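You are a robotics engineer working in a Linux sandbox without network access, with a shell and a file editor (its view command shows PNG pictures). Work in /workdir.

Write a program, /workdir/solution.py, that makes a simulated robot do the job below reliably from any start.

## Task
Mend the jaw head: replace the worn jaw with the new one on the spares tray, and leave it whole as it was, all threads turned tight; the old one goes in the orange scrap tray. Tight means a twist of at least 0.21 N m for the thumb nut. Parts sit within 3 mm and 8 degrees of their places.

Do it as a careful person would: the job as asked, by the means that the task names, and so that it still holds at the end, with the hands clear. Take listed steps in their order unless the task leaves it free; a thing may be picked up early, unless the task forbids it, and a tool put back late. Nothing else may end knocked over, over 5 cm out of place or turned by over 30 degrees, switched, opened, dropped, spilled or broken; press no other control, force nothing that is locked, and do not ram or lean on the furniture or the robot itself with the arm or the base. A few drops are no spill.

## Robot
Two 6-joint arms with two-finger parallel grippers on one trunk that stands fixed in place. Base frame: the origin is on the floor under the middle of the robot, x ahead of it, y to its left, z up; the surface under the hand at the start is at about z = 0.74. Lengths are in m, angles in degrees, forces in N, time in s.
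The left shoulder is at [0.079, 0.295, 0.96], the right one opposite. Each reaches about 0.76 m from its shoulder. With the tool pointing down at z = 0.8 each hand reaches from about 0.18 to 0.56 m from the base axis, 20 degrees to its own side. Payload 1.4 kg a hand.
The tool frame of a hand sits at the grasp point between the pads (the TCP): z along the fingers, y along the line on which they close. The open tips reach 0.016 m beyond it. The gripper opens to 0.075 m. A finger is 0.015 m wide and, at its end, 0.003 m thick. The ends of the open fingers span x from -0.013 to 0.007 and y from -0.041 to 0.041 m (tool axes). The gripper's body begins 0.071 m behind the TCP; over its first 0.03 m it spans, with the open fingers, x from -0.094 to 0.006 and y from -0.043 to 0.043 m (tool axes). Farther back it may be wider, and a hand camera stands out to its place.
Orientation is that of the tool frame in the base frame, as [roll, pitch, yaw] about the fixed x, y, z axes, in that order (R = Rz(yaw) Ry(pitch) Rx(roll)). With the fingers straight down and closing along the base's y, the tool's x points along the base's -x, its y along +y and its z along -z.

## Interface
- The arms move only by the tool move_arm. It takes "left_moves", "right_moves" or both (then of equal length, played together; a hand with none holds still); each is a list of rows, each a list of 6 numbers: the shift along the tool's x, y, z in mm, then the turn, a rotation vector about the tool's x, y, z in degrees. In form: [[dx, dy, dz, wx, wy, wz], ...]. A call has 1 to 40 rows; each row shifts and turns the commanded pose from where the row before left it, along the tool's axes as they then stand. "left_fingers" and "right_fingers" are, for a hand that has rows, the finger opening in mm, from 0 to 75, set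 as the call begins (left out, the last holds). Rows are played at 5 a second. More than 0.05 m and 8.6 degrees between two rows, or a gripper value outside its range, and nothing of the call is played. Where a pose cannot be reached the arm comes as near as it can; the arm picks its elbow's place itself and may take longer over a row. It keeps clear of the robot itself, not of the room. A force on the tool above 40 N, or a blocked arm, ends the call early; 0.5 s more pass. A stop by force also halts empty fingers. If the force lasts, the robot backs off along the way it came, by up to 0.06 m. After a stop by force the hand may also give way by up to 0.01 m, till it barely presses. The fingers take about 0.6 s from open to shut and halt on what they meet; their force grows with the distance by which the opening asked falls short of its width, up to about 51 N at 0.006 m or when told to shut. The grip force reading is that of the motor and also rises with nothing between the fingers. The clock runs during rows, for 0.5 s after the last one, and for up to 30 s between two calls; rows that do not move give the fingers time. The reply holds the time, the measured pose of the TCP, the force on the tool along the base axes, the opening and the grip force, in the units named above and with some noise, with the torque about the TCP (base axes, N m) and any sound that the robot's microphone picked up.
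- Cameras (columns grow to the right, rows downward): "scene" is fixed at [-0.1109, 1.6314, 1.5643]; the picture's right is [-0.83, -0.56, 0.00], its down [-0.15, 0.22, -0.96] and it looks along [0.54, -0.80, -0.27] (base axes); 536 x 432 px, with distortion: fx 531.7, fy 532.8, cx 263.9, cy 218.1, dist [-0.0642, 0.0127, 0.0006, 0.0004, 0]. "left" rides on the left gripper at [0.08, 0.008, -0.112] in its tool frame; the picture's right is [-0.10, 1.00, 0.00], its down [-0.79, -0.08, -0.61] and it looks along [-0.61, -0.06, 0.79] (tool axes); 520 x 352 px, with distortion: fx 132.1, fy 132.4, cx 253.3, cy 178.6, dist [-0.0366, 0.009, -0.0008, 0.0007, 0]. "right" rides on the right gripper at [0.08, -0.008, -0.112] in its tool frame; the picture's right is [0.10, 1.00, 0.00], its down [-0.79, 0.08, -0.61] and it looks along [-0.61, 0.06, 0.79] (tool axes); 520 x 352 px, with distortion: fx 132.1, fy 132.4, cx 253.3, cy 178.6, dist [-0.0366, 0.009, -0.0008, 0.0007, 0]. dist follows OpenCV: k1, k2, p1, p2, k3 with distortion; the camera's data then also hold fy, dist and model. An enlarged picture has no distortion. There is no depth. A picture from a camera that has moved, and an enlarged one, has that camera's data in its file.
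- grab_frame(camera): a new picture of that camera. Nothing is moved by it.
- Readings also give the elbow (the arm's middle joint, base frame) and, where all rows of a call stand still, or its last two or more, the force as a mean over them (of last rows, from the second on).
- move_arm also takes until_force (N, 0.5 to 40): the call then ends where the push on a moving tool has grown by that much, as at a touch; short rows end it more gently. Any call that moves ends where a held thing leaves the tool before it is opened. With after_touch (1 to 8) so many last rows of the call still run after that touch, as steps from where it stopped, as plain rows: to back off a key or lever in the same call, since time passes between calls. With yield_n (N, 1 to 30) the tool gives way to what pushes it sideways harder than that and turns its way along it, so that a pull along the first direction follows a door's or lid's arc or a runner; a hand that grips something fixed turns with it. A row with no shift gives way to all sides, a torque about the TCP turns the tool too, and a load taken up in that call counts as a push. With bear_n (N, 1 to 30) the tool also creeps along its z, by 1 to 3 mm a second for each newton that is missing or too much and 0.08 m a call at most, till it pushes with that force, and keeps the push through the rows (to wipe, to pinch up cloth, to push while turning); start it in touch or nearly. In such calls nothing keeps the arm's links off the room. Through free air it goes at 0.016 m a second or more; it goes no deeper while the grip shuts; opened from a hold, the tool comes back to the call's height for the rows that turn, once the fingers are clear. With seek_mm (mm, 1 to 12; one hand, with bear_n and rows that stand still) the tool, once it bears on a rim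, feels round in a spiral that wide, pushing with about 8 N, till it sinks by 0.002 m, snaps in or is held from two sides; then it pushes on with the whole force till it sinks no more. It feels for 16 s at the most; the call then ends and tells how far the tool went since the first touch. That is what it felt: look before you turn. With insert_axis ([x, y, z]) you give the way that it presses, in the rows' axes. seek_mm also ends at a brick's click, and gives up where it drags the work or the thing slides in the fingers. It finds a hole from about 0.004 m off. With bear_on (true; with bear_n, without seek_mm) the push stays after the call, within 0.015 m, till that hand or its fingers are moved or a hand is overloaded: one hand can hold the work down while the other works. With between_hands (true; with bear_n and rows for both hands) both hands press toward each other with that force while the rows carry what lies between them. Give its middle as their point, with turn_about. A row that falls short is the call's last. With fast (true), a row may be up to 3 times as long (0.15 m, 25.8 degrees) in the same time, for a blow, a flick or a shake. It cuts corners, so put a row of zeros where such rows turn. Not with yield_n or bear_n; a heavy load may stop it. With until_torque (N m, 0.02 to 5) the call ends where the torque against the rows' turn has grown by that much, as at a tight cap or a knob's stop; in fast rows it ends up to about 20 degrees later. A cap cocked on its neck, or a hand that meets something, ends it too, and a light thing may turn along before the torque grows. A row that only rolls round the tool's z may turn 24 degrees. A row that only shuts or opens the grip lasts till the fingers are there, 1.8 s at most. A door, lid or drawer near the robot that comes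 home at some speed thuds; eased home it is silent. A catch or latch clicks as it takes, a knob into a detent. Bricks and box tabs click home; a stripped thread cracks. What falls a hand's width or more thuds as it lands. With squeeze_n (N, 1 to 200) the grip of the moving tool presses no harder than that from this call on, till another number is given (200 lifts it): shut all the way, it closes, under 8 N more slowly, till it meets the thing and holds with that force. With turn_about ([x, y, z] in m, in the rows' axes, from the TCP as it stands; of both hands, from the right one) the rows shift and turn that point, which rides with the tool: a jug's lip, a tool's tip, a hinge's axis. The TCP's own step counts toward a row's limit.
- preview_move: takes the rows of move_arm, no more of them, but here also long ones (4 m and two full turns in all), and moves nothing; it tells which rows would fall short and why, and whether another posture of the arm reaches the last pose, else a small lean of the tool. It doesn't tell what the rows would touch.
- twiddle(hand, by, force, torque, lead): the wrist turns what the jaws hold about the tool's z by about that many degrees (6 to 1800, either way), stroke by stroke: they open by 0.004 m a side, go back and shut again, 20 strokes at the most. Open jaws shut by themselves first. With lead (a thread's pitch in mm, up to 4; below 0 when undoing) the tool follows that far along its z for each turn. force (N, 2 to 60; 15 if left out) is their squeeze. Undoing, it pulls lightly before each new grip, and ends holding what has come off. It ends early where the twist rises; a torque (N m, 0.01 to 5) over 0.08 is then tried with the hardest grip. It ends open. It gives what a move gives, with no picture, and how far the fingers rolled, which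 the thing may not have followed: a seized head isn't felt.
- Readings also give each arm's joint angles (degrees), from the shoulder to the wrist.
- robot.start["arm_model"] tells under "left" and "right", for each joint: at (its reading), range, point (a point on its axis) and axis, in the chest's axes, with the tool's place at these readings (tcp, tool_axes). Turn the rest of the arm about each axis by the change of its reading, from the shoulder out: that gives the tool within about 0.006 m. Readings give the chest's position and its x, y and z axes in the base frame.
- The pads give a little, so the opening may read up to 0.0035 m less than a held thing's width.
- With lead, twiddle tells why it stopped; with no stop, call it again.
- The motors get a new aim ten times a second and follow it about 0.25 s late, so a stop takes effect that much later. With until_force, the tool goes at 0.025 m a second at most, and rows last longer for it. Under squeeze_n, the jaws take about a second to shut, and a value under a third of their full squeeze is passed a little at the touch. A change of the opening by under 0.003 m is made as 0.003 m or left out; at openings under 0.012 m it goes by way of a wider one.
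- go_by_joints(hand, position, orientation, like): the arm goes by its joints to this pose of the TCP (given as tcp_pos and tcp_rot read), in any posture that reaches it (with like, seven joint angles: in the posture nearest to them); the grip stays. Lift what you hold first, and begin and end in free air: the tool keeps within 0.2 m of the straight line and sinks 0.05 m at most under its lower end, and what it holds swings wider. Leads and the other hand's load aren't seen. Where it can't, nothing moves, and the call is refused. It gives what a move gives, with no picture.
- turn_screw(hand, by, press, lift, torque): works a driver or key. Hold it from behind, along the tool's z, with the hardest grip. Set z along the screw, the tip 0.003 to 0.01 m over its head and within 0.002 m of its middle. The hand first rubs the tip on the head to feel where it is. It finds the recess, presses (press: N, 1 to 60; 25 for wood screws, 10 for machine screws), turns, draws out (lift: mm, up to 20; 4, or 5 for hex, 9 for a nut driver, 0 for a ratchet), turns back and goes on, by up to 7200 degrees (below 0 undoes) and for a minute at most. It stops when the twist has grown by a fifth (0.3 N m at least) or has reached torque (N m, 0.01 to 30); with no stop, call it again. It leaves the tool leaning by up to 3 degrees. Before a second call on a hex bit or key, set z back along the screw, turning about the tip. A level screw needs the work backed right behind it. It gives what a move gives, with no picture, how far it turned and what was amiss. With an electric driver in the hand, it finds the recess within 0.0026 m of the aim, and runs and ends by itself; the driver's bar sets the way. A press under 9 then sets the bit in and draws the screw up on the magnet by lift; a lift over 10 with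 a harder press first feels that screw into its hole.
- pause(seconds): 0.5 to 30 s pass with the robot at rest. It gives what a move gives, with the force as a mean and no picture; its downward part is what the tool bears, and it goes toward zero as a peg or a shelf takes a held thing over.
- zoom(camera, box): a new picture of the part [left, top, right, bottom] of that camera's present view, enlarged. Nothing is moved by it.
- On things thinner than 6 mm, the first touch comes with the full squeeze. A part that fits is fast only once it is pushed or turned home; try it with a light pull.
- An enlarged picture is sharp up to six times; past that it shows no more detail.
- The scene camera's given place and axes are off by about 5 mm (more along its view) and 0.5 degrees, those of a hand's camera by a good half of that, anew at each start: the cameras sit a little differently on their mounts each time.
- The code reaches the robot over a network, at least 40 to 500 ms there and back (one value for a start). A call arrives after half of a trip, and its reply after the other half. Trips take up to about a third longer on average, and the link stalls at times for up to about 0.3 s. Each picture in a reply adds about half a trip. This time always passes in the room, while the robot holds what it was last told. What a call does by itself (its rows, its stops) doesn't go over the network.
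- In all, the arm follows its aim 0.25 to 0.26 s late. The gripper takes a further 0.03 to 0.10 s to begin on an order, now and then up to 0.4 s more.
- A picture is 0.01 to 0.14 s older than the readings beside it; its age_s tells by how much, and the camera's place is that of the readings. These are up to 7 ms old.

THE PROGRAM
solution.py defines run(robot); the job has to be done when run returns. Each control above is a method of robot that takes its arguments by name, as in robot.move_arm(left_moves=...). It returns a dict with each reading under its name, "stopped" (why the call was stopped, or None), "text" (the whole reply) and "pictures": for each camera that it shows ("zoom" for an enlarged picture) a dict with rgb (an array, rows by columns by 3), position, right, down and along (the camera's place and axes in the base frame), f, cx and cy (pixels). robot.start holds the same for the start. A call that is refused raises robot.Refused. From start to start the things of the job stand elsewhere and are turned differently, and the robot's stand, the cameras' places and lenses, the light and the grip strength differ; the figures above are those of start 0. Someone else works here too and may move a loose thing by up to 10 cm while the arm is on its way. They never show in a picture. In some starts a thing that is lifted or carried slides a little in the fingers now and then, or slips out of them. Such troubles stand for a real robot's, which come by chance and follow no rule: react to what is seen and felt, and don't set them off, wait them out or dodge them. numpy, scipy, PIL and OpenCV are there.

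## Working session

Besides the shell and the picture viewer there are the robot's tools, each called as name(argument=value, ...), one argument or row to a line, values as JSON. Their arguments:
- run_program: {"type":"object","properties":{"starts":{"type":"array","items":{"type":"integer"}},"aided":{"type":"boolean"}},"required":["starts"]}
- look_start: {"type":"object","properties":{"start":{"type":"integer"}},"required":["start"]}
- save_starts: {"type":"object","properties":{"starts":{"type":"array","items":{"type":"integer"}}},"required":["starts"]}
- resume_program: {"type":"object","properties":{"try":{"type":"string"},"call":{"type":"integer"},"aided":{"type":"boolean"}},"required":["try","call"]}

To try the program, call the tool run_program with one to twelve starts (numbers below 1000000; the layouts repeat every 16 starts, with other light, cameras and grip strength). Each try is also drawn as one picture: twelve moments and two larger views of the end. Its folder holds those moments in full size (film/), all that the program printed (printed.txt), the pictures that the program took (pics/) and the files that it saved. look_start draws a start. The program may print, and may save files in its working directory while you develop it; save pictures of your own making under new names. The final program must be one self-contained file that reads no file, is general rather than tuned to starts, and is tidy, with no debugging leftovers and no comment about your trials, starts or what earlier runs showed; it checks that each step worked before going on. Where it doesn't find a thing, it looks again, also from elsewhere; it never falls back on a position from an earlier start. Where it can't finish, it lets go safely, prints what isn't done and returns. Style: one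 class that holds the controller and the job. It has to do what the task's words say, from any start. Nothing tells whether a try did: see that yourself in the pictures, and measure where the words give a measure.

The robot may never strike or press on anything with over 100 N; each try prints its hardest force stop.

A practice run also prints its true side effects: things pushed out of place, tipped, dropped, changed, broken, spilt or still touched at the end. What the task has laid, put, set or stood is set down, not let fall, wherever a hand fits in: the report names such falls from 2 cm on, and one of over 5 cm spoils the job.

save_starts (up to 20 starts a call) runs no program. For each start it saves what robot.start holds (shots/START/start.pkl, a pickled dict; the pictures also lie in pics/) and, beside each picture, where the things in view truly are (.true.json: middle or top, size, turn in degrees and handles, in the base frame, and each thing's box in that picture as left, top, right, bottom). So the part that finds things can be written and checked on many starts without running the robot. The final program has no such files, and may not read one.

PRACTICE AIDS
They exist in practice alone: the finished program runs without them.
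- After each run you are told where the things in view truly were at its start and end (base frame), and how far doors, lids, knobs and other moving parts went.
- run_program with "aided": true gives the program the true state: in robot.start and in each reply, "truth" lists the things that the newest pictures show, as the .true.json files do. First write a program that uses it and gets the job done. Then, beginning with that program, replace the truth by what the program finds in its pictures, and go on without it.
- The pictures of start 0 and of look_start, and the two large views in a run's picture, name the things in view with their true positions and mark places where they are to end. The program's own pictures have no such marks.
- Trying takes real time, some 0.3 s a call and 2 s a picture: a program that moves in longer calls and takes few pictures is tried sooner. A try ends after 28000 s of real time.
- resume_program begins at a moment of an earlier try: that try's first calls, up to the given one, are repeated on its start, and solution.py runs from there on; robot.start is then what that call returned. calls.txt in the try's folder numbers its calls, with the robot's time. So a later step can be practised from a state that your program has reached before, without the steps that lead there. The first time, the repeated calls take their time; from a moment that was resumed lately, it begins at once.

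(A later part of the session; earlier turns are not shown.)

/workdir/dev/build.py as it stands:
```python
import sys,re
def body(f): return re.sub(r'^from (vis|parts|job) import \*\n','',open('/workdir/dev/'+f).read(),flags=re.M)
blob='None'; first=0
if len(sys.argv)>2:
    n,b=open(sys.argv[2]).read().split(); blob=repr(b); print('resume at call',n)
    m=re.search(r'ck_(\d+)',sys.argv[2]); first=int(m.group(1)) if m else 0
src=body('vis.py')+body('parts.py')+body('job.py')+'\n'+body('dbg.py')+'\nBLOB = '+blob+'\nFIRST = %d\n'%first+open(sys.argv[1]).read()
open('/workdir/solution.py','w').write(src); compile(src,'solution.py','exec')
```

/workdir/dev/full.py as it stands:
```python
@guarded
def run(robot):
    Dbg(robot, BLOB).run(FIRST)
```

```bash
cd /workdir && grep -nE "slide|slid|descent|TROUBLE|plan|BAD|found|NOTE" runs/034_start1015/log.txt | cut -c1-260
```

```text
37:1087.5 found left thumb nut [(0.93, 109, array([-74.,  43.,   3.]), 179), (0.87, 71, array([-75.,  43.,   4.]), 0)] level [(0.87, 71), (0.93, 109), (0.59, 70)]
38:1087.5    pic d012_found_left_thumb_nut
48:1101.5 found right thumb nut [(0.71, 109, array([-25.,  11., 118.]), 82)] level [(0.0, 0), (0.0, 0), (0.6, 10)]
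49:1101.5    pic d016_found_right_thumb_nut
50:1101.5 found right thumb nut [] level [(0.0, 0), (0.0, 0), (0.61, 38)]
51:1101.5    pic d017_found_right_thumb_nut
52:1101.5 found right thumb nut [] level [(0.0, 0), (0.0, 0), (0.0, 0)]
53:1101.5    pic d018_found_right_thumb_nut
64:1128.6 found right thumb nut [(0.7, 39, array([ 1., -3., 92.]), 9)] level [(0.0, 0), (0.59, 17), (0.61, 62)]
65:1128.6    pic d023_found_right_thumb_nut
66:1128.6 found right thumb nut [] level [(0.23, 26), (0.39, 33), (0.74, 19)]
67:1128.6    pic d024_found_right_thumb_nut
75:1153.5 found right thumb nut [(0.84, 51, array([-105.,   47.,   25.]), 130), (0.77, 63, array([-92.,  45.,   8.]), 124), (0.74, 54, array([-96.,  48.,  11.]), 124), (0.71, 52, array([-102.,   48.,   27.]), 50)] level [(0.7, 46), (0.51, 68), (0.56, 52)]
76:1153.5    pic d029_found_right_thumb_nut
88:1176.8 found right thumb nut [] level [(0.0, 0), (0.75, 12), (0.54, 24)]
89:1176.8    pic d034_found_right_thumb_nut
90:1176.8 found right thumb nut [] level [(0.48, 65), (0.58, 78), (0.79, 29)]
91:1176.8    pic d035_found_right_thumb_nut
92:1176.8 found right thumb nut [] level [(0.0, 0), (0.0, 0), (0.57, 65)]
93:1176.8    pic d036_found_right_thumb_nut
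100:1192.7 found right thumb nut [(0.97, 72, array([-15., 184.,  10.]), 0)] level [(0.97, 72), (0.57, 110), (0.57, 72)]
101:1192.7    pic d039_found_right_thumb_nut
104:1200.2 plan right thumb nut left 10.0 20.0 [  0.   -70.    80.5    0.     0.    38.17] True
108:1212.1 descent [ 0.56 -0.07  0.13  0.01 -0.03  0.03]
198:1548.3 slide left -86.28 20.0 [-66.   0.   0.]
202:1562.5 descent [0.37 1.2  1.14 0.2  0.1  0.04]
206:1567.2 descent [-0.47 -0.05  0.29  0.08 -0.16 -0.08]
211:1573.5 slid tool [-141.95   46.22   17.43] lag [-0.81  1.26 -1.43  0.43  0.45 -0.09] F [-0.4, 0.5, -1.1] T [-0.01, 0.0, -0.03] gap 0.0 42.1
218:1582.5 found left thumb nut [(0.99, 110, array([-81.,  42.,   5.]), 180), (0.93, 72, array([-82.,  42.,   6.]), 0), (0.73, 77, array([-76.,  41.,   3.]), 90)] level [(0.93, 72), (0.99, 110), (0.73, 77)]
219:1582.5    pic d076_found_left_thumb_nut
222:1590.2 plan left thumb nut left -130.0 -135.0 [-151.55   -8.81   16.28  -81.38  -68.28  -73.27] False
226:1603.3 descent [ 1.1   0.6  11.28 -1.31 -0.86  0.04]
228:1603.3 TROUBLE the hand does not get down to the left thumb nut that way
229:1610.7 slide left -71.18 20.0 [-66.   0.   0.]
233:1624.4 descent [-0.09 -0.5  -0.05  0.03 -0.02  0.03]
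238:1631.1 slid tool [-128.03   41.77   26.91] lag [19.16 -1.02  8.45 -0.33 -4.09 -0.06] F [1.9, 0.7, 3.5] T [-0.01, -0.06, 0.03] gap 0.0 41.9
246:1639.9 found left thumb nut [(0.97, 109, array([-132.,   44.,    2.]), 180), (0.92, 71, array([-133.,   44.,    5.]), 0)] level [(0.92, 71), (0.97, 109), (0.54, 82)]
247:1639.9    pic d083_found_left_thumb_nut
250:1647.6 plan left thumb nut left -100.0 -135.0 [-151.55   -8.81   16.28  -81.38  -68.28  -73.27] False
254:1660.4 descent [-2.25 -0.12 -0.57  0.1   0.31 -0.06]
258:1665.1 descent [ 0.83  1.    0.92 -0.01 -0.28  0.04]
274:1699.5 found left thumb nut [(0.94, 82, array([-154.,   -5.,   13.]), 90)] level [(0.51, 72), (0.55, 110), (0.94, 82)]
275:1699.5    pic d091_found_left_thumb_nut
278:1707.0 plan left thumb nut left 180.0 -45.0 [-165.47  -30.81    0.93   -6.28   -3.63 -119.87] False
282:1720.0 descent [-0.59  0.59 -0.43  0.05  0.12 -0.01]
296:1754.4 found left thumb nut [(0.99, 71, array([-166.,  -37.,    5.]), 0)] level [(0.99, 71), (0.57, 109), (0.48, 82)]
297:1754.4    pic d098_found_left_thumb_nut
300:1762.1 plan left thumb nut left 90.0 10.0 [ 0.   70.   80.5   0.    0.   79.11] True
304:1774.2 descent [ 1.38 -0.8   0.96 -0.26 -0.11  0.09]
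308:1778.9 descent [-1.23  0.82 -0.61  0.18  0.23 -0.01]
433:2096.9 NOTE tool [-0.92 70.5  96.33] lag [-0.24 -1.32 -0.51 -0.15  0.06 -0.  ] F [0.8, 0.7, 0.2] T [-0.07, 0.12, -0.06] gap 29.6 26.0 stopped in row 22 (left hand): the torque grew by the amount asked; the commanded pose is now the measured one
```

View /workdir/runs/034_start1015/film.png

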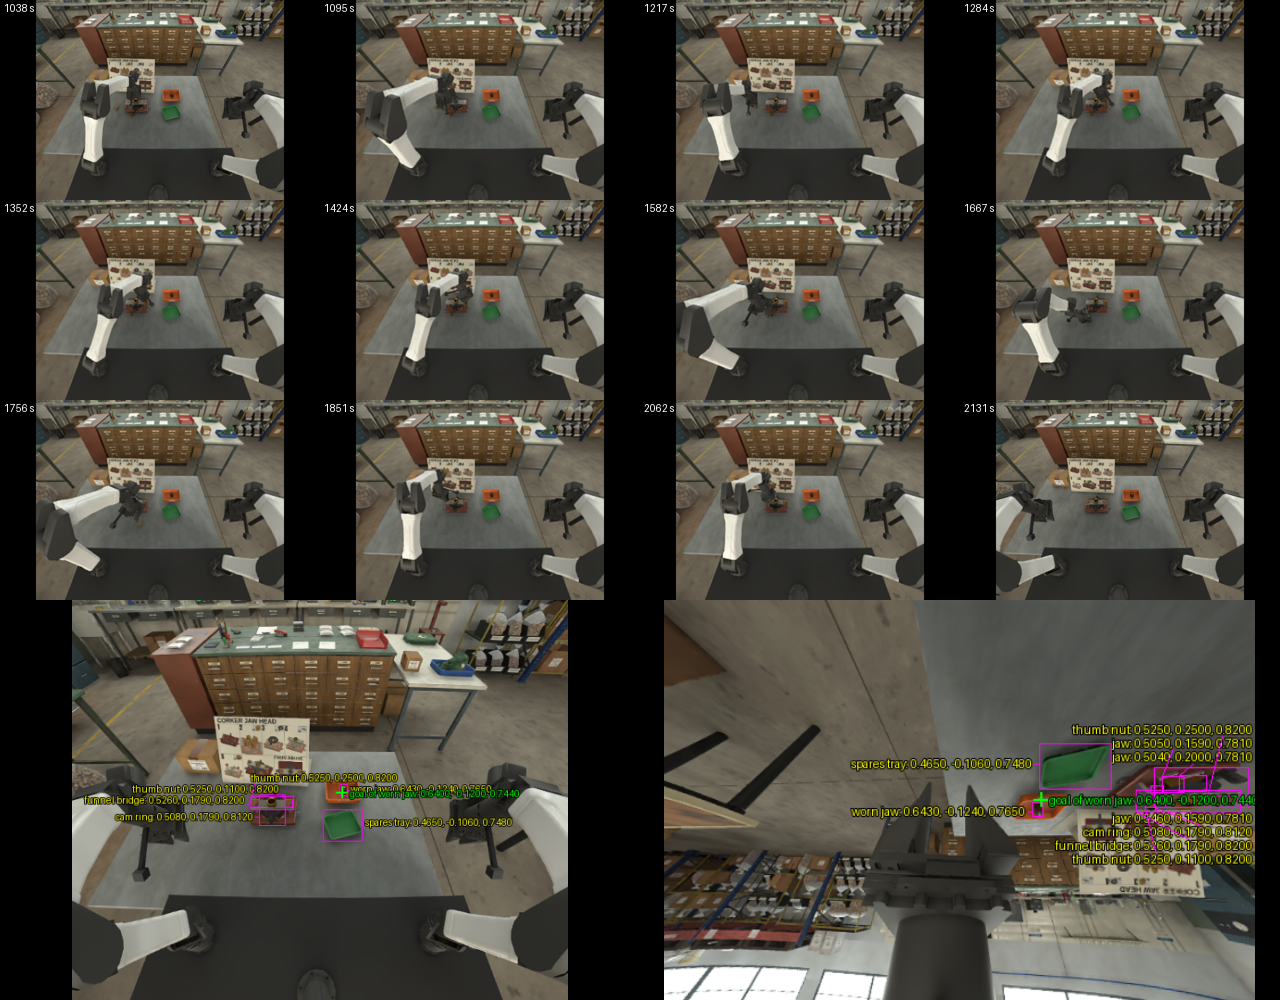

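```bash
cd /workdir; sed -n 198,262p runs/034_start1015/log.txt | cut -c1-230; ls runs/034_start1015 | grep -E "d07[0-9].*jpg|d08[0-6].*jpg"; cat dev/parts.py
```

```text
1548.3 slide left -86.28 20.0 [-66.   0.   0.]
1557.2 measure left thumb nut 0.86 110 [-1.04 -1.9  -0.06 -0.34 -0.06  0.02] at [-75.37  41.35  12.48 179.75  -0.02   2.28]
1557.2    pic d071_left_thumb_nut
1557.2 flipped (0.8472222222222222, 72)
1562.5 descent [0.37 1.2  1.14 0.2  0.1  0.04]
1562.5 measure left thumb nut 0.91 94 [ 0.1   0.27 -0.13  0.29 -0.46 -0.05] at [ -75.27   41.09   12.61 -179.94   -0.05   -1.56]
1562.5    pic d072_left_thumb_nut
1562.5 flipped (0.859375, 64)
1567.2 descent [-0.47 -0.05  0.29  0.08 -0.16 -0.08]
1567.2 measure left thumb nut 0.88 93 [-0.05 -0.38 -0.51  0.45 -0.16 -0.04] at [ -75.33   41.46   13.12 -179.49   -0.12   -1.3 ]
1567.2    pic d073_left_thumb_nut
1567.2 flipped (0.84375, 64)
1567.2 round tool [-75.55  44.66  33.61] lag [-0.28 -0.03  0.17  0.05 -0.09 -0.05] F [0.2, -0.4, -0.3] T [0.01, 0.0, -0.03] gap 0.0 41.7
1573.5 slid tool [-141.95   46.22   17.43] lag [-0.81  1.26 -1.43  0.43  0.45 -0.09] F [-0.4, 0.5, -1.1] T [-0.01, 0.0, -0.03] gap 0.0 42.1
1582.5 patch spares tray [ -59.38 -282.56    0.      0.      0.    106.7 ] [131.09 118.45] True
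1582.5    pic d074_scan
1582.5 rough 1.0 [-79.95  41.5   -5.21  -0.33  -0.04   0.  ]
1582.5 rough 0.75 [-85.69  42.49  89.22   0.37  90.8   -0.37]
1582.5 rough 0.73 [-103.18   66.75   87.61  104.42   37.74 -104.14]
1582.5    pic d075_search_left_thumb_nut
1582.5 found left thumb nut [(0.99, 110, array([-81.,  42.,   5.]), 180), (0.93, 72, array([-82.,  42.,   6.]), 0), (0.73, 77, array([-76.,  41.,   3.]), 90)] level [(0.93, 72), (0.99, 110), (0.73, 77)]
1582.5    pic d076_found_left_thumb_nut
1590.2 confirm [(0.98, 110), (0.92, 72), (0.58, 86)] [-79.38  41.82  11.52 179.17  -0.01   0.74]
1590.2    pic d077_confirm_left_thumb_nut
1590.2 plan left thumb nut left -130.0 -135.0 [-151.55   -8.81   16.28  -81.38  -68.28  -73.27] False
1597.8 measure left thumb nut 0.87 104 [-0.27  0.57 -1.92  0.84 -0.12  0.15] at [ -79.67   41.28   13.45 -179.98    0.24   -0.56]
1597.8    pic d078_left_thumb_nut
1597.8 flipped (0.8205128205128205, 78)
1603.3 descent [ 1.1   0.6  11.28 -1.31 -0.86  0.04]
1603.3 CHECKPOINT 11t1 call 664 real 463
1603.3 TROUBLE the hand does not get down to the left thumb nut that way
1610.7 slide left -71.18 20.0 [-66.   0.   0.]
1619.1 measure left thumb nut 0.87 109 [ 0.15  0.58  0.64  0.2   0.05 -0.01] at [ -79.52   40.7    12.8  -179.78    0.22   -0.63]
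1619.1    pic d079_left_thumb_nut
1619.1 flipped (0.8732394366197183, 71)
1624.4 descent [-0.09 -0.5  -0.05  0.03 -0.02  0.03]
1624.4 measure left thumb nut 0.91 90 [-0.55  1.17  0.08  0.34 -0.01 -0.  ] at [ -80.08   39.53   12.71 -179.44    0.22   -0.62]
1624.4    pic d080_left_thumb_nut
1624.4 flipped (0.8412698412698413, 63)
1624.4 round tool [-80.73  43.53  33.48] lag [-0.06 -0.3  -0.03  0.02 -0.01  0.02] F [-0.1, -0.2, -0.6] T [0.01, 0.01, 0.02] gap 0.0 41.6
1631.1 slid tool [-128.03   41.77   26.91] lag [19.16 -1.02  8.45 -0.33 -4.09 -0.06] F [1.9, 0.7, 3.5] T [-0.01, -0.06, 0.03] gap 0.0 41.9
1639.9 patch spares tray [ -60.06 -281.8     0.      0.      0.    105.95] [129.66 116.88] True
1639.9    pic d081_scan
1639.9 rough 0.94 [-130.83   43.1     8.56  179.92   -0.      0.66]
1639.9 rough 0.87 [-40.63  24.09  33.96 -31.8   85.54  31.97]
1639.9 rough 0.78 [-61.44  61.94  60.31  -0.42  -0.49   0.  ]
1639.9 rough 0.74 [-103.79   64.47   87.16  104.23   38.14 -103.76]
1639.9    pic d082_search_left_thumb_nut
1639.9 found left thumb nut [(0.97, 109, array([-132.,   44.,    2.]), 180), (0.92, 71, array([-133.,   44.,    5.]), 0)] level [(0.92, 71), (0.97, 109), (0.54, 82)]
1639.9    pic d083_found_left_thumb_nut
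1647.6 confirm [(0.98, 110), (0.9, 72)] [-130.89   43.33    8.99  178.69    0.      0.8 ]
1647.6    pic d084_confirm_left_thumb_nut
1647.6 plan left thumb nut left -100.0 -135.0 [-151.55   -8.81   16.28  -81.38  -68.28  -73.27] False
1654.9 measure left thumb nut 0.81 105 [-1.53 -0.08 -2.71  0.1   0.   -0.02] at [-132.45   43.48   11.69  178.78    0.03    0.8 ]
1654.9    pic d085_left_thumb_nut
1654.9 flipped (0.6973684210526315, 76)
1660.4 descent [-2.25 -0.12 -0.57  0.1   0.31 -0.06]
1660.4 measure left thumb nut 0.82 92 [ 0.07  0.18 -0.34  0.84  0.03 -0.01] at [-132.38   43.3    12.03  179.62    0.05    0.84]
1660.4    pic d086_left_thumb_nut
1660.4 flipped (0.7325581395348837, 86)
1665.1 descent [ 0.83  1.    0.92 -0.01 -0.28  0.04]
1665.1 measure left thumb nut 0.89 93 [-0.2   0.43 -0.12  0.33  0.08 -0.  ] at [-132.58   42.87   12.15  179.95    0.06    0.98]
1665.1    pic d087_left_thumb_nut
1665.1 flipped (0.7674418604651163, 86)
1665.1 round tool [-132.59   50.66   16.58] lag [ 0.5   0.6   0.55 -0.   -0.17  0.03] F [0.2, -0.8, 0.3] T [-0.04, 0.01, 0.02] gap 48.0 0.0
d070_right_thumb_nut.jpg
d071_left_thumb_nut.jpg
d072_left_thumb_nut.jpg
d073_left_thumb_nut.jpg
d074_scan.jpg
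d075_search_left_thumb_nut.jpg
d076_found_left_thumb_nut.jpg
d077_confirm_left_thumb_nut.jpg
d078_left_thumb_nut.jpg
d079_left_thumb_nut.jpg
d080_left_thumb_nut.jpg
d081_scan.jpg
d082_search_left_thumb_nut.jpg
d083_found_left_thumb_nut.jpg
d084_confirm_left_thumb_nut.jpg
d085_left_thumb_nut.jpg
d086_left_thumb_nut.jpg
from vis import *

# ---------------------------------------------------------------- the parts (mm, each standing on z = 0)

STUDS = (-70.0, 70.0)
POCKETS = (45.0, 135.0, -135.0, -45.0)
PITCH, THREAD_LENGTH = 1.25, 7.5
HEAD_BOX = np.array([[-88.0, -114, 0], [78, 114, 95]])
TRAY_FLOOR = 4.0
LOWEST_TILT, HIGHEST_TILT = -39, 45     # of the fingers that set a part down on the table


def hull(points):
    """Half spaces (normal, offset) of the convex hull of the points."""
    faces = np.unique(ConvexHull(points).equations.round(5), axis=0)
    return np.c_[faces[:, :3], -faces[:, 3]]


def octagon(x, y, corner):
    half = np.array([[corner - x, -y], [x - corner, -y], [x, corner - y], [x, y - corner]], float)
    return np.vstack([half, -half])


def jaw_seat(angle):
    return frame([0, 0, 20], angle) @ frame([30, 0, 0])


def base_shape():
    """What stays on the table: the bolted plate with its posts, studs and pockets."""
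    plate = rect(-58, 78, -92, 92)
    edges = [loop(plate, 16.1, step=5), loop(plate, 4.3, step=5), circle(66.5, 0, 5.3, 64.4, 8)]
    rods = [(66.5, 0, 5.5, 20, 64)]
    for y in STUDS:
        side = np.sign(y)
        edges += [circle(0, y, 9, 20, 16), circle(0, y, 9, 65, 20), circle(0, y, 3.1, 85.3, 10),
                  circle(0, side * 104, 4.7, 7.8, 10), loop(rect(-12, 12, *sorted([side * 92, side * 114])), 4, 4)]
        rods += [(0, y, 9, 20, 65), (0, y, 3.9, 65, 83.5)]
    walls = [prism(rect(*r), 0, 6.5) for r in ((-10, 18, 10.6, 14.6), (-10, 18, -14.6, -10.6), (17.6, 21.6, -15, 15))]
    return shape(edges, rods, [prism(plate, 0, 17)] + [s for a in POCKETS for s in moved_solids(walls, jaw_seat(a))])


def nut_shape():
    edges = [circle(0, 0, 15, 4.5, 32), circle(0, 0, 15, 13.7, 32), circle(0, 0, 4.1, 14, 12),
             circle(0, 0, 9, 0, 28), circle(0, 0, 4.6, 0, 12)]
    return shape(edges, [(0, 0, 15, 4.3, 14), (0, 0, 9, 0, 4.3)])


def bridge_shape():
    plate = rect(-21.2, 21.2, -86, 86)
    edges = [loop(plate, 0.6, step=4), loop(plate, 7.9, step=4), circle(0, 0, 19.8, 29.8, 36), circle(0, 0, 20, 8, 36)]
    return shape(edges + [circle(0, y, 4.2, 8, 12) for y in STUDS], [(0, 0, 20, 8, 30)], [prism(plate, 0, 8)])


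def ring_shape():
    tab, slot = rect(-88, -53, -7, 7), np.c_[octagon(9.1, 4.35, 2.7), np.zeros(8)]
    edges = [circle(0, 0, 53.7, 0, 80), circle(0, 0, 53.7, 8, 80), circle(0, 0, 16.3, 8, 24), circle(-79, 0, 6, 32, 14)]
    edges += [loop(apply(frame(yaw=a) @ frame([-24.1, 24.1, 0], 4.8), slot)[:, :2], 8) for a in (0, 90, 180, 270)]
    for z in (0, 8):
        edges += [segment([*a, z], [*b, z]) for a, b in zip(tab[[2, 3, 0]], tab[[3, 0, 1]])]
    return shape(edges, [(0, 0, 53.7, 0, 8), (-79, 0, 7, 8, 30)], [prism(tab, 0, 8)])


def jaw_shape():
    body = np.array([[-17, -5.4], [-11.1, -10], [17, -10], [17, 10], [-11.1, 10], [-17, 5.4]], float)
    edges = [loop(body, 0), loop(body, 36), uprights(body, 0, 36, 10),
             circle(4, 0, 4, 36, 12), circle(4, 0, 4, 41.7, 12)]
    return shape(edges, [(4, 0, 4, 36, 41.7)], [prism(body, 0, 36)])


@lru_cache(maxsize=None)
def finger_shape(gap):
    """The outlines of both fingers in the tool's frame, as the hand's camera sees them."""
    far = [(-10.7, 0, 8), (-17.9, 0.07, 0), (-31.4, 1.0, -15), (-49.2, 2.16, -35)]
    outer = [(6.57, 2.59, 15), (6.55, 3.96, 8), (6.47, 5.39, 0),
             (6.75, 7.54, -12.84), (6.74, 16.84, -35), (6.98, 24.9, -55)]
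    tip = [(5.6, 0.5, 16), (5.6, 2, 16)]
    lines = [(np.array(line) + [0, gap / 2, 0]) * [1, side, 1] for line in (far, outer, tip) for side in (1, -1)]
    return shape([segment(a, b, 6) for line in lines for a, b in zip(line, line[1:])])


@lru_cache(maxsize=None)
def gripper_solids(gap):
    """What the gripper hides, a little enlarged, in the tool's frame."""
    tip = [(8, -1, 17), (8, 4, 17), (-3, -1, 17), (-3, 4, 17), (8, -1, -14), (8, 9, -14), (-31, -1, -14), (-31, 5, -14)]
    root = [(8, -1, -12), (8, 9, -12), (-29, -1, -12), (-29, 5, -12),
            (8, 0, -71), (8, 33, -71), (-75, 1, -71), (-75, 25, -71)]
    fingers = [hull((np.array(p) + [0, gap / 2, 0]) * [1, side, 1]) for p in (tip, root) for side in (1, -1)]
    return fingers + [prism(rect(-94, 9, -65, 65), -220, -62)]


BASE = base_shape()

# colour: the mask that it shows in; period: the turn after which it looks the same; step: the search's step in turn;
# falls: the turns after which it can lie flat when it has fallen over; steepest: how far it may lean against a thing;
# pad: where the fingers take it; yaws: from which sides they put it in; holds: other grips (pad, roll, yaws);
# widths: along its axes; weight (N) and its middle; entry: how far it slides down to its seat.
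KINDS = dict(
    nut=dict(shape=nut_shape(), colour='brass', period=20, step=20,
             falls=((180, 0, 0), (0, 90, 0)), steepest=180,
             pad=(0, 0, 9), yaws=(0,), holds=(),
             widths=(30, 30, 14), weight=0.7, middle=(0, 0, 9), entry=12.3),
    bridge=dict(shape=bridge_shape(), colour=None, period=180, step=6,
                falls=((0, 90, 0),), steepest=100,
                pad=(0, 0, 19), yaws=(0, 180),
                holds=(((0, 0, 21), 0, (30, -30, 150, -150, 60, -60, 120, -120)),),
                widths=(40, 40, 30), weight=2.4, middle=(0, 0, 9), entry=20.3),
    ring=dict(shape=ring_shape(), colour=None, period=360, step=6,
              falls=(), steepest=80,
              pad=(-79, 0, 21), yaws=(-80, 80),
              holds=(((-79, 0, 21), 0, (-55, 55, -110, 110, -25, 25, -145, 145, 0, 180)),),
              widths=(14, 14, 32), weight=1.9, middle=(-12, 0, 5), entry=7.0),
    jaw=dict(shape=jaw_shape(), colour='brass', period=360, step=15,
             falls=((90, 0, 0), (-90, 0, 0), (0, 90, 0), (0, -90, 0)), steepest=180,
             pad=(1, 0, 23), yaws=(180, 0),
             holds=(((1, 0, 23), 0, (90, -90)), ((1, 0, 9), 0, (0, 180, 90, -90)), ((1, 0, 31), 0, (0, 180, 90, -90)),
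                    ((-8, 0, 18), 0, (0, 180)), ((12, 0, 18), 0, (0, 180)), ((4, 0, 21.5), 90, (0, 180))),
             widths=(34, 20, 43), weight=1.9, middle=(0, 0, 18), entry=8.0))


def points_of(thing, pose):
    return apply(pose, thing.shape['edges'][:, :3])


def resting(part, T):
    """The part turned as T is, with its middle over the origin and its lowest point on the table."""
    R = frame(R=T[:3, :3])
    return frame([*-apply(R, part.middle)[:2], -points_of(part, R)[:, 2].min()]) @ R


def lies(part):
    """For each face that the part can rest on, its poses over the origin."""
    poses = [resting(part, turn(fall)) for fall in ((0, 0, 0), *part.falls)]
    return [[frame(yaw=a) @ T for a in range(0, part.period if abs(T[2, 2]) > 0.5 else 360, part.step)] for T in poses]


def attitudes(part):
    """Poses, with the part's middle at the origin, that cover all the ways in which it may lean."""
    return [turn(v) @ frame(yaw=a) @ frame(-np.array(part.middle))
            for v in lattice(part.steepest, 20) for a in range(0, part.period, 20)]


def spun(part, pose, rotvec):
    """The pose turned about the part's middle and its own axes."""
    return pose @ tipped(np.eye(4), part.middle, rotvec)


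def lookalikes(part, pose):
    """The pose turned end for end and by quarters, which changes the part's outline little."""
    return [spun(part, spun(part, pose, [0, a, 0]), [0, 0, b]) for a in (0, 90, 180, 270) for b in (0, 180)]


def alike(part, A, B):
    """Whether two poses of the part are all but the same."""
    swing = inv(A) @ B
    near = np.linalg.norm(apply(A, part.middle) - apply(B, part.middle)) < 6
    return near and lean(swing) < 12 and abs(wrap(heading(swing), part.period)) < 12


def width_in(part, grasp):
    """The part's width between the fingers in this grasp."""
    return part.widths[np.abs(grasp[:3, 1]).argmax()]


def openings(part, grasp):
    """Openings of the fingers with which they may come down round the part, the safest first."""
    return [width_in(part, grasp) + play for play in (18, 13, 8)]


def laid(part, grasp):
    """How the part comes down on the table in this grasp: as nearly upright as the hand can tilt."""
    roll = turn([-90 * (abs(grasp[2, 1]) > 0.7), 0, 0])
    tilt = tilt_of(roll @ grasp)
    left_over = min((0, 90, -90, 180, -180), key=lambda a: not LOWEST_TILT - 9 < tilt - a < HIGHEST_TILT + 9)
    swing = tilt - np.clip(tilt - left_over, LOWEST_TILT, HIGHEST_TILT)
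    return resting(part, turn(frame(yaw=bearing(roll @ grasp))[:3, 1] * swing) @ roll)
```

```bash
cd /workdir && python3 dev/build.py dev/full.py && cat dev/tr.sh && df -h /workdir | tail -1
```

```text
#!/bin/bash
for r in "$@"; do echo "== $r"; grep -E "TROUBLE|NOTE|BAD" $r/log.txt | grep -v "torque grew" | sed -E 's/lag \[[^]]*\] F \[[^]]*\] T \[[^]]*\]//; s/; the commanded pose is now the measured one//; s/ +/ /g' | cut -c1-${W:-170}; done
/dev/vda        252G   13G   69G  16% /
```

run_program(
  starts=[2020,2021,2022,2023,2024,2025,2026,2027,2028,2029,2030,2035],
  aided=true,
)

```text
start 2020: the program ran to its end; ended at 1811 s after 764 calls; force stops 0; side effects: none; picture: runs/035_start2020/film.png
truly, at the start (base frame, m): jaw middle [0.504, 0.251, 0.781], turned 135.0 degrees; jaw middle [0.477, -0.076, 0.765], turned -21.0 degrees; cam ring middle [0.508, 0.23, 0.812], turned -90.0 degrees; funnel bridge middle [0.525, 0.23, 0.82], turned -90.0 degrees; thumb nut middle [0.525, 0.3, 0.82], turned -90.0 degrees; thumb nut middle [0.525, 0.16, 0.82], turned -90.0 degrees; worn jaw middle [0.504, 0.209, 0.781], turned -135.0 degrees; orange scrap tray top [0.64, -0.07, 0.744], turned -90.0 degrees; spares tray middle [0.481, -0.077, 0.748], turned -111.0 degrees; scrap tray middle [0.64, -0.07, 0.755], turned -90.0 degrees
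truly, at the end (base frame, m): jaw middle [0.546, 0.209, 0.781], turned -45.0 degrees; jaw middle [0.504, 0.251, 0.781], turned 135.0 degrees; jaw middle [0.504, 0.209, 0.781], turned -135.0 degrees; cam ring middle [0.509, 0.23, 0.812], turned -90.0 degrees; funnel bridge middle [0.526, 0.231, 0.82], turned -90.0 degrees; thumb nut middle [0.525, 0.3, 0.82], turned 5.0 degrees; thumb nut middle [0.525, 0.16, 0.82], turned -23.0 degrees; worn jaw middle [0.643, -0.077, 0.765], turned -159.0 degrees; orange scrap tray top [0.64, -0.07, 0.744], turned -90.0 degrees; spares tray middle [0.481, -0.078, 0.748], turned -111.0 degrees
The right thumb nut is tight at 0.45 N m.
The left thumb nut is tight at 0.39 N m.
The right thumb nut is tight at 0.42 N m.
The jaw head is mended.

start 2021: the program ran to its end; ended at 2173 s after 900 calls; force stops 0; side effects: none; picture: runs/035_start2021/film.png
truly, at the start (base frame, m): jaw middle [0.504, 0.151, 0.781], turned 135.0 degrees; jaw middle [0.483, -0.087, 0.765], turned 15.0 degrees; cam ring middle [0.508, 0.13, 0.812], turned -90.0 degrees; funnel bridge middle [0.525, 0.13, 0.82], turned -90.0 degrees; thumb nut middle [0.525, 0.2, 0.82], turned -90.0 degrees; thumb nut middle [0.525, 0.06, 0.82], turned -90.0 degrees; worn jaw middle [0.504, 0.109, 0.781], turned -135.0 degrees; orange scrap tray top [0.64, -0.17, 0.744], turned -90.0 degrees; spares tray middle [0.487, -0.086, 0.748], turned -75.0 degrees
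truly, at the end (base frame, m): jaw middle [0.546, 0.109, 0.781], turned -45.0 degrees; jaw middle [0.504, 0.151, 0.781], turned 135.0 degrees; jaw middle [0.504, 0.109, 0.781], turned -136.0 degrees; cam ring middle [0.509, 0.13, 0.812], turned -90.0 degrees; funnel bridge middle [0.526, 0.129, 0.82], turned -90.0 degrees; thumb nut middle [0.525, 0.2, 0.82], turned 140.0 degrees; thumb nut middle [0.525, 0.06, 0.82], turned 43.0 degrees; worn jaw middle [0.645, -0.173, 0.765], turned -166.0 degrees; orange scrap tray top [0.64, -0.17, 0.744], turned -90.0 degrees; spares tray middle [0.487, -0.086, 0.748], turned -75.0 degrees
Trying to take the right thumb nut off: the right thumb nut slipped out of the fingers.
The right thumb nut is tight at 0.35 N m.
Trying to screw the left thumb nut on: the left thumb nut slipped out of the fingers.
The left thumb nut is tight at 0.40 N m.
The right thumb nut is tight at 0.37 N m.
The jaw head is mended.

start 2022: the program ran to its end; ended at 1881 s after 739 calls; force stops 0; side effects: none; picture: runs/035_start2022/film.png
truly, at the start (base frame, m): jaw middle [0.504, 0.151, 0.781], turned 135.0 degrees; jaw middle [0.394, -0.192, 0.765], turned 19.0 degrees; cam ring middle [0.508, 0.13, 0.812], turned -90.0 degrees; funnel bridge middle [0.525, 0.13, 0.82], turned -90.0 degrees; thumb nut middle [0.525, 0.2, 0.82], turned -90.0 degrees; thumb nut middle [0.525, 0.06, 0.82], turned -90.0 degrees; orange scrap tray top [0.64, -0.17, 0.744], turned -90.0 degrees; spares tray middle [0.397, -0.191, 0.748], turned -71.0 degrees
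truly, at the end (base frame, m): jaw middle [0.546, 0.108, 0.781], turned -45.0 degrees; jaw middle [0.546, 0.151, 0.781], turned 45.0 degrees; jaw middle [0.504, 0.151, 0.781], turned 135.0 degrees; jaw middle [0.504, 0.109, 0.781], turned -135.0 degrees; cam ring middle [0.508, 0.13, 0.812], turned -90.0 degrees; funnel bridge middle [0.526, 0.129, 0.82], turned -90.0 degrees; thumb nut middle [0.525, 0.2, 0.82], turned 12.0 degrees; thumb nut middle [0.525, 0.06, 0.82], turned 72.0 degrees; worn jaw middle [0.639, -0.171, 0.765], turned -167.0 degrees; orange scrap tray top [0.64, -0.17, 0.744], turned -90.0 degrees; spares tray middle [0.397, -0.191, 0.748], turned -71.0 degrees
Trying to put the cam ring back: the cam ring is not where it was.
The right thumb nut is tight at 0.37 N m.
The left thumb nut is tight at 0.37 N m.
The right thumb nut is tight at 0.39 N m.
The jaw head is mended.

start 2023: the program ran to its end; ended at 1810 s after 714 calls; force stops 0; side effects: none; picture: runs/035_start2023/film.png
truly, at the start (base frame, m): jaw middle [0.504, 0.201, 0.781], turned 135.0 degrees; jaw middle [0.462, -0.107, 0.765], turned 16.0 degrees; cam ring middle [0.508, 0.18, 0.812], turned -90.0 degrees; funnel bridge middle [0.525, 0.18, 0.82], turned -90.0 degrees; thumb nut middle [0.525, 0.25, 0.82], turned -90.0 degrees; thumb nut middle [0.525, 0.11, 0.82], turned -90.0 degrees; orange scrap tray top [0.64, -0.12, 0.744], turned -90.0 degrees; spares tray middle [0.465, -0.106, 0.748], turned -74.0 degrees; scrap tray middle [0.64, -0.12, 0.755], turned -90.0 degrees
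truly, at the end (base frame, m): jaw middle [0.546, 0.158, 0.781], turned -45.0 degrees; jaw middle [0.504, 0.201, 0.781], turned 135.0 degrees; jaw middle [0.504, 0.159, 0.781], turned -136.0 degrees; cam ring middle [0.509, 0.179, 0.812], turned -90.0 degrees; funnel bridge middle [0.526, 0.18, 0.82], turned -90.0 degrees; thumb nut middle [0.525, 0.25, 0.82], turned 8.0 degrees; thumb nut middle [0.525, 0.11, 0.82], turned 78.0 degrees; worn jaw middle [0.639, -0.122, 0.765], turned -163.0 degrees; orange scrap tray top [0.64, -0.12, 0.744], turned -90.0 degrees; spares tray middle [0.465, -0.106, 0.748], turned -74.0 degrees
The right thumb nut is tight at 0.41 N m.
The left thumb nut is tight at 0.38 N m.
The right thumb nut is tight at 0.38 N m.
The jaw head is mended.

start 2024: the program ran to its end; ended at 1896 s after 808 calls; force stops 0; side effects: none; picture: runs/035_start2024/film.png
truly, at the start (base frame, m): jaw middle [0.504, 0.151, 0.781], turned 135.0 degrees; jaw middle [0.493, -0.149, 0.765], turned -10.0 degrees; cam ring middle [0.508, 0.13, 0.812], turned -90.0 degrees; funnel bridge middle [0.525, 0.13, 0.82], turned -90.0 degrees; thumb nut middle [0.525, 0.2, 0.82], turned -90.0 degrees; thumb nut middle [0.525, 0.06, 0.82], turned -90.0 degrees; worn jaw middle [0.504, 0.109, 0.781], turned -135.0 degrees; orange scrap tray top [0.64, -0.17, 0.744], turned -90.0 degrees; spares tray middle [0.497, -0.149, 0.748], turned -100.0 degrees
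truly, at the end (base frame, m): jaw middle [0.546, 0.108, 0.781], turned -45.0 degrees; jaw middle [0.504, 0.151, 0.781], turned 135.0 degrees; jaw middle [0.504, 0.109, 0.781], turned -136.0 degrees; cam ring middle [0.509, 0.129, 0.812], turned -90.0 degrees; funnel bridge middle [0.526, 0.129, 0.82], turned -90.0 degrees; thumb nut middle [0.525, 0.2, 0.82], turned 82.0 degrees; thumb nut middle [0.525, 0.06, 0.82], turned -9.0 degrees; worn jaw middle [0.637, -0.171, 0.765], turned -168.0 degrees; orange scrap tray top [0.64, -0.17, 0.744], turned -90.0 degrees; spares tray middle [0.497, -0.149, 0.748], turned -100.0 degrees
The right thumb nut is tight at 0.37 N m.
The left thumb nut is tight at 0.35 N m.
The right thumb nut is tight at 0.36 N m.
The jaw head is mended.

start 2025: the program ran to its end; ended at 2428 s after 909 calls; force stops 0; side effects: none; picture: runs/035_start2025/film.png
truly, at the start (base frame, m): jaw middle [0.504, 0.151, 0.781], turned 135.0 degrees; jaw middle [0.452, -0.198, 0.765], turned -30.0 degrees; cam ring middle [0.508, 0.13, 0.812], turned -90.0 degrees; funnel bridge middle [0.525, 0.13, 0.82], turned -90.0 degrees; thumb nut middle [0.525, 0.2, 0.82], turned -90.0 degrees; thumb nut middle [0.525, 0.06, 0.82], turned -90.0 degrees; orange scrap tray top [0.64, -0.17, 0.744], turned -90.0 degrees; spares tray middle [0.455, -0.2, 0.748], turned -120.0 degrees
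truly, at the end (base frame, m): jaw middle [0.546, 0.109, 0.781], turned -45.0 degrees; jaw middle [0.504, 0.151, 0.781], turned 135.0 degrees; jaw middle [0.504, 0.109, 0.781], turned -135.0 degrees; cam ring middle [0.508, 0.129, 0.812], turned -90.0 degrees; funnel bridge middle [0.525, 0.129, 0.82], turned -90.0 degrees; thumb nut middle [0.525, 0.2, 0.82], turned 12.0 degrees; thumb nut middle [0.525, 0.06, 0.82], turned 69.0 degrees; worn jaw middle [0.637, -0.174, 0.765], turned -168.0 degrees; orange scrap tray top [0.64, -0.17, 0.744], turned -90.0 degrees; spares tray middle [0.455, -0.199, 0.748], turned -120.0 degrees
Trying to take the worn jaw out: the worn jaw slipped out of the fingers.
The right thumb nut is tight at 0.39 N m.
The left thumb nut is tight at 0.36 N m.
The right thumb nut is tight at 0.41 N m.
Trying to see that the worn jaw is in the scrap tray: the worn jaw slipped out of the fingers.
The jaw head is mended.

start 2026: the program ran to its end; ended at 1811 s after 739 calls; force stops 0; side effects: none; picture: runs/035_start2026/film.png
truly, at the start (base frame, m): jaw middle [0.504, 0.151, 0.781], turned 135.0 degrees; jaw middle [0.444, -0.112, 0.765], turned -5.0 degrees; cam ring middle [0.508, 0.13, 0.812], turned -90.0 degrees; funnel bridge middle [0.525, 0.13, 0.82], turned -90.0 degrees; thumb nut middle [0.525, 0.2, 0.82], turned -90.0 degrees; thumb nut middle [0.525, 0.06, 0.82], turned -90.0 degrees; worn jaw middle [0.504, 0.109, 0.781], turned -135.0 degrees; orange scrap tray top [0.64, -0.17, 0.744], turned -90.0 degrees; spares tray middle [0.448, -0.112, 0.748], turned -95.0 degrees
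truly, at the end (base frame, m): jaw middle [0.546, 0.108, 0.781], turned -45.0 degrees; jaw middle [0.504, 0.151, 0.781], turned 135.0 degrees; jaw middle [0.504, 0.109, 0.781], turned -136.0 degrees; cam ring middle [0.508, 0.129, 0.812], turned -90.0 degrees; funnel bridge middle [0.526, 0.13, 0.82], turned -90.0 degrees; thumb nut middle [0.525, 0.2, 0.82], turned 93.0 degrees; thumb nut middle [0.525, 0.06, 0.82], turned -2.0 degrees; worn jaw middle [0.638, -0.169, 0.765], turned -166.0 degrees; orange scrap tray top [0.64, -0.17, 0.744], turned -90.0 degrees; spares tray middle [0.448, -0.112, 0.748], turned -95.0 degrees
The right thumb nut is tight at 0.36 N m.
The left thumb nut is tight at 0.37 N m.
The right thumb nut is tight at 0.39 N m.
The jaw head is mended.

start 2027: the program ran to its end; ended at 1855 s after 711 calls; force stops 0; side effects: none; picture: runs/035_start2027/film.png
truly, at the start (base frame, m): jaw middle [0.504, 0.201, 0.781], turned 135.0 degrees; jaw middle [0.491, -0.105, 0.765], turned 1.0 degrees; cam ring middle [0.508, 0.18, 0.812], turned -90.0 degrees; funnel bridge middle [0.525, 0.18, 0.82], turned -90.0 degrees; thumb nut middle [0.525, 0.25, 0.82], turned -90.0 degrees; orange scrap tray top [0.64, -0.12, 0.744], turned -90.0 degrees; spares tray middle [0.495, -0.105, 0.748], turned -89.0 degrees; scrap tray middle [0.64, -0.12, 0.755], turned -90.0 degrees
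truly, at the end (base frame, m): jaw middle [0.546, 0.158, 0.781], turned -45.0 degrees; jaw middle [0.504, 0.201, 0.781], turned 135.0 degrees; jaw middle [0.504, 0.159, 0.781], turned -136.0 degrees; cam ring middle [0.509, 0.18, 0.812], turned -90.0 degrees; funnel bridge middle [0.526, 0.179, 0.82], turned -90.0 degrees; thumb nut middle [0.525, 0.25, 0.82], turned -45.0 degrees; thumb nut middle [0.525, 0.11, 0.82], turned 78.0 degrees; worn jaw middle [0.63, -0.108, 0.765], turned -161.0 degrees; orange scrap tray top [0.64, -0.12, 0.744], turned -90.0 degrees; spares tray middle [0.495, -0.105, 0.748], turned -89.0 degrees
Trying to take the funnel bridge off: the funnel bridge slipped out of the fingers.
The right thumb nut is tight at 0.36 N m.
The left thumb nut is tight at 0.37 N m.
The right thumb nut is tight at 0.35 N m.
The jaw head is mended.

start 2028: the program ran to its end; ended at 1893 s after 709 calls; force stops 0; side effects: none; picture: runs/035_start2028/film.png
truly, at the start (base frame, m): jaw middle [0.504, 0.151, 0.781], turned 135.0 degrees; jaw middle [0.413, -0.185, 0.765], turned 10.0 degrees; cam ring middle [0.508, 0.13, 0.812], turned -90.0 degrees; funnel bridge middle [0.525, 0.13, 0.82], turned -90.0 degrees; thumb nut middle [0.525, 0.2, 0.82], turned -90.0 degrees; thumb nut middle [0.525, 0.06, 0.82], turned -90.0 degrees; worn jaw middle [0.504, 0.109, 0.781], turned -135.0 degrees; orange scrap tray top [0.64, -0.17, 0.744], turned -90.0 degrees; spares tray middle [0.417, -0.184, 0.748], turned -80.0 degrees; leaflet middle [0.764, 0.168, 0.873], turned -84.0 degrees
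truly, at the end (base frame, m): jaw middle [0.546, 0.109, 0.781], turned -45.0 degrees; jaw middle [0.504, 0.151, 0.781], turned 135.0 degrees; jaw middle [0.504, 0.109, 0.781], turned -136.0 degrees; cam ring middle [0.508, 0.13, 0.812], turned -90.0 degrees; funnel bridge middle [0.525, 0.129, 0.82], turned -90.0 degrees; thumb nut middle [0.525, 0.2, 0.82], turned 13.0 degrees; thumb nut middle [0.525, 0.06, 0.82], turned 67.0 degrees; worn jaw middle [0.638, -0.169, 0.765], turned -167.0 degrees; orange scrap tray top [0.64, -0.17, 0.744], turned -90.0 degrees; spares tray middle [0.417, -0.184, 0.748], turned -80.0 degrees
The right thumb nut is tight at 0.35 N m.
The left thumb nut is tight at 0.35 N m.
The right thumb nut is tight at 0.35 N m.
The jaw head is mended.

start 2029: the program ran to its end; ended at 1892 s after 795 calls; force stops 0; side effects: none; picture: runs/035_start2029/film.png
truly, at the start (base frame, m): jaw middle [0.504, 0.151, 0.781], turned 135.0 degrees; jaw middle [0.448, -0.175, 0.765], turned -2.0 degrees; cam ring middle [0.508, 0.13, 0.812], turned -90.0 degrees; funnel bridge middle [0.525, 0.13, 0.82], turned -90.0 degrees; thumb nut middle [0.525, 0.2, 0.82], turned -90.0 degrees; thumb nut middle [0.525, 0.06, 0.82], turned -90.0 degrees; worn jaw middle [0.504, 0.109, 0.781], turned -135.0 degrees; orange scrap tray top [0.64, -0.17, 0.744], turned -90.0 degrees; spares tray middle [0.452, -0.175, 0.748], turned -92.0 degrees
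truly, at the end (base frame, m): jaw middle [0.546, 0.109, 0.781], turned -45.0 degrees; jaw middle [0.504, 0.151, 0.781], turned 135.0 degrees; jaw middle [0.504, 0.108, 0.781], turned -136.0 degrees; cam ring middle [0.508, 0.13, 0.812], turned -90.0 degrees; funnel bridge middle [0.526, 0.13, 0.82], turned -90.0 degrees; thumb nut middle [0.525, 0.2, 0.82], turned 4.0 degrees; thumb nut middle [0.525, 0.06, 0.82], turned 73.0 degrees; worn jaw middle [0.64, -0.168, 0.765], turned -166.0 degrees; orange scrap tray top [0.64, -0.17, 0.744], turned -90.0 degrees; spares tray middle [0.452, -0.175, 0.748], turned -92.0 degrees
The right thumb nut is tight at 0.36 N m.
The left thumb nut is tight at 0.36 N m.
The right thumb nut is tight at 0.37 N m.
The jaw head is mended.

start 2030: the program ran to its end; ended at 2234 s after 809 calls; force stops 0; side effects: none; picture: runs/035_start2030/film.png
truly, at the start (base frame, m): jaw middle [0.504, 0.151, 0.781], turned 135.0 degrees; jaw middle [0.463, -0.069, 0.765], turned -5.0 degrees; cam ring middle [0.508, 0.13, 0.812], turned -90.0 degrees; funnel bridge middle [0.525, 0.13, 0.82], turned -90.0 degrees; thumb nut middle [0.525, 0.06, 0.82], turned -90.0 degrees; orange scrap tray top [0.64, -0.17, 0.744], turned -90.0 degrees; spares tray middle [0.466, -0.069, 0.748], turned -95.0 degrees
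truly, at the end (base frame, m): jaw middle [0.546, 0.109, 0.781], turned -45.0 degrees; jaw middle [0.547, 0.151, 0.781], turned 45.0 degrees; jaw middle [0.504, 0.151, 0.781], turned 135.0 degrees; jaw middle [0.504, 0.109, 0.781], turned -136.0 degrees; cam ring middle [0.509, 0.13, 0.812], turned -90.0 degrees; funnel bridge middle [0.526, 0.13, 0.82], turned -90.0 degrees; thumb nut middle [0.525, 0.2, 0.82], turned -54.0 degrees; thumb nut middle [0.525, 0.06, 0.82], turned 0.0 degrees; worn jaw middle [0.643, -0.172, 0.765], turned -167.0 degrees; orange scrap tray top [0.64, -0.17, 0.744], turned -90.0 degrees; spares tray middle [0.466, -0.069, 0.748], turned -95.0 degrees
Trying to put the funnel bridge back: the funnel bridge is not where it was.
The right thumb nut is tight at 0.38 N m.
The left thumb nut is tight at 0.39 N m.
The right thumb nut is tight at 0.34 N m.
The jaw head is mended.

start 2035: the program ran to its end; ended at 2140 s after 870 calls; force stops 0; side effects: none; picture: runs/035_start2035/film.png
truly, at the start (base frame, m): jaw middle [0.534, -0.179, 0.781], turned 90.0 degrees; jaw middle [0.285, -0.349, 0.765], turned -10.0 degrees; cam ring middle [0.522, -0.196, 0.812], turned -135.0 degrees; funnel bridge middle [0.534, -0.209, 0.82], turned -135.0 degrees; thumb nut middle [0.583, -0.159, 0.82], turned -135.0 degrees; thumb nut middle [0.484, -0.258, 0.82], turned -135.0 degrees; orange scrap tray top [0.403, -0.502, 0.744], turned -135.0 degrees; spares tray middle [0.289, -0.35, 0.748], turned -100.0 degrees; scrap tray middle [0.403, -0.502, 0.755], turned -135.0 degrees
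truly, at the end (base frame, m): jaw middle [0.534, -0.239, 0.781], turned -90.0 degrees; jaw middle [0.564, -0.209, 0.781], turned 0.0 degrees; jaw middle [0.534, -0.178, 0.781], turned 90.0 degrees; jaw middle [0.489, -0.396, 0.761], turned -178.0 degrees; cam ring middle [0.511, 0.023, 0.756], turned -75.0 degrees; funnel bridge middle [0.365, -0.166, 0.755], turned -135.0 degrees; thumb nut middle [0.463, -0.073, 0.747], turned -100.0 degrees; thumb nut middle [0.42, -0.346, 0.747], turned -94.0 degrees; worn jaw middle [0.507, -0.201, 0.777], turned -180.0 degrees; orange scrap tray top [0.403, -0.502, 0.744], turned -135.0 degrees; scrap tray middle [0.403, -0.502, 0.755], turned -135.0 degrees; spares tray middle [0.289, -0.35, 0.748], turned -100.0 degrees; leaflet middle [0.711, -0.357, 0.873], turned -127.0 degrees
Trying to take the worn jaw out: the worn jaw slipped out of the fingers.
Trying to put the new jaw in: the new jaw cannot be lined up.
Trying to put the new jaw in: the new jaw cannot be lined up.
Trying to put the new jaw in: the new jaw cannot be lined up.
Trying to put the new jaw in: the new jaw cannot be lined up.
Trying to put the new jaw in: the new jaw cannot be lined up.
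Trying to put the new jaw in: the new jaw cannot be lined up.
Trying to put the new jaw in: the new jaw cannot be lined up.
Trying to put the new jaw in: the new jaw cannot be lined up.
Not done: put the new jaw in
```

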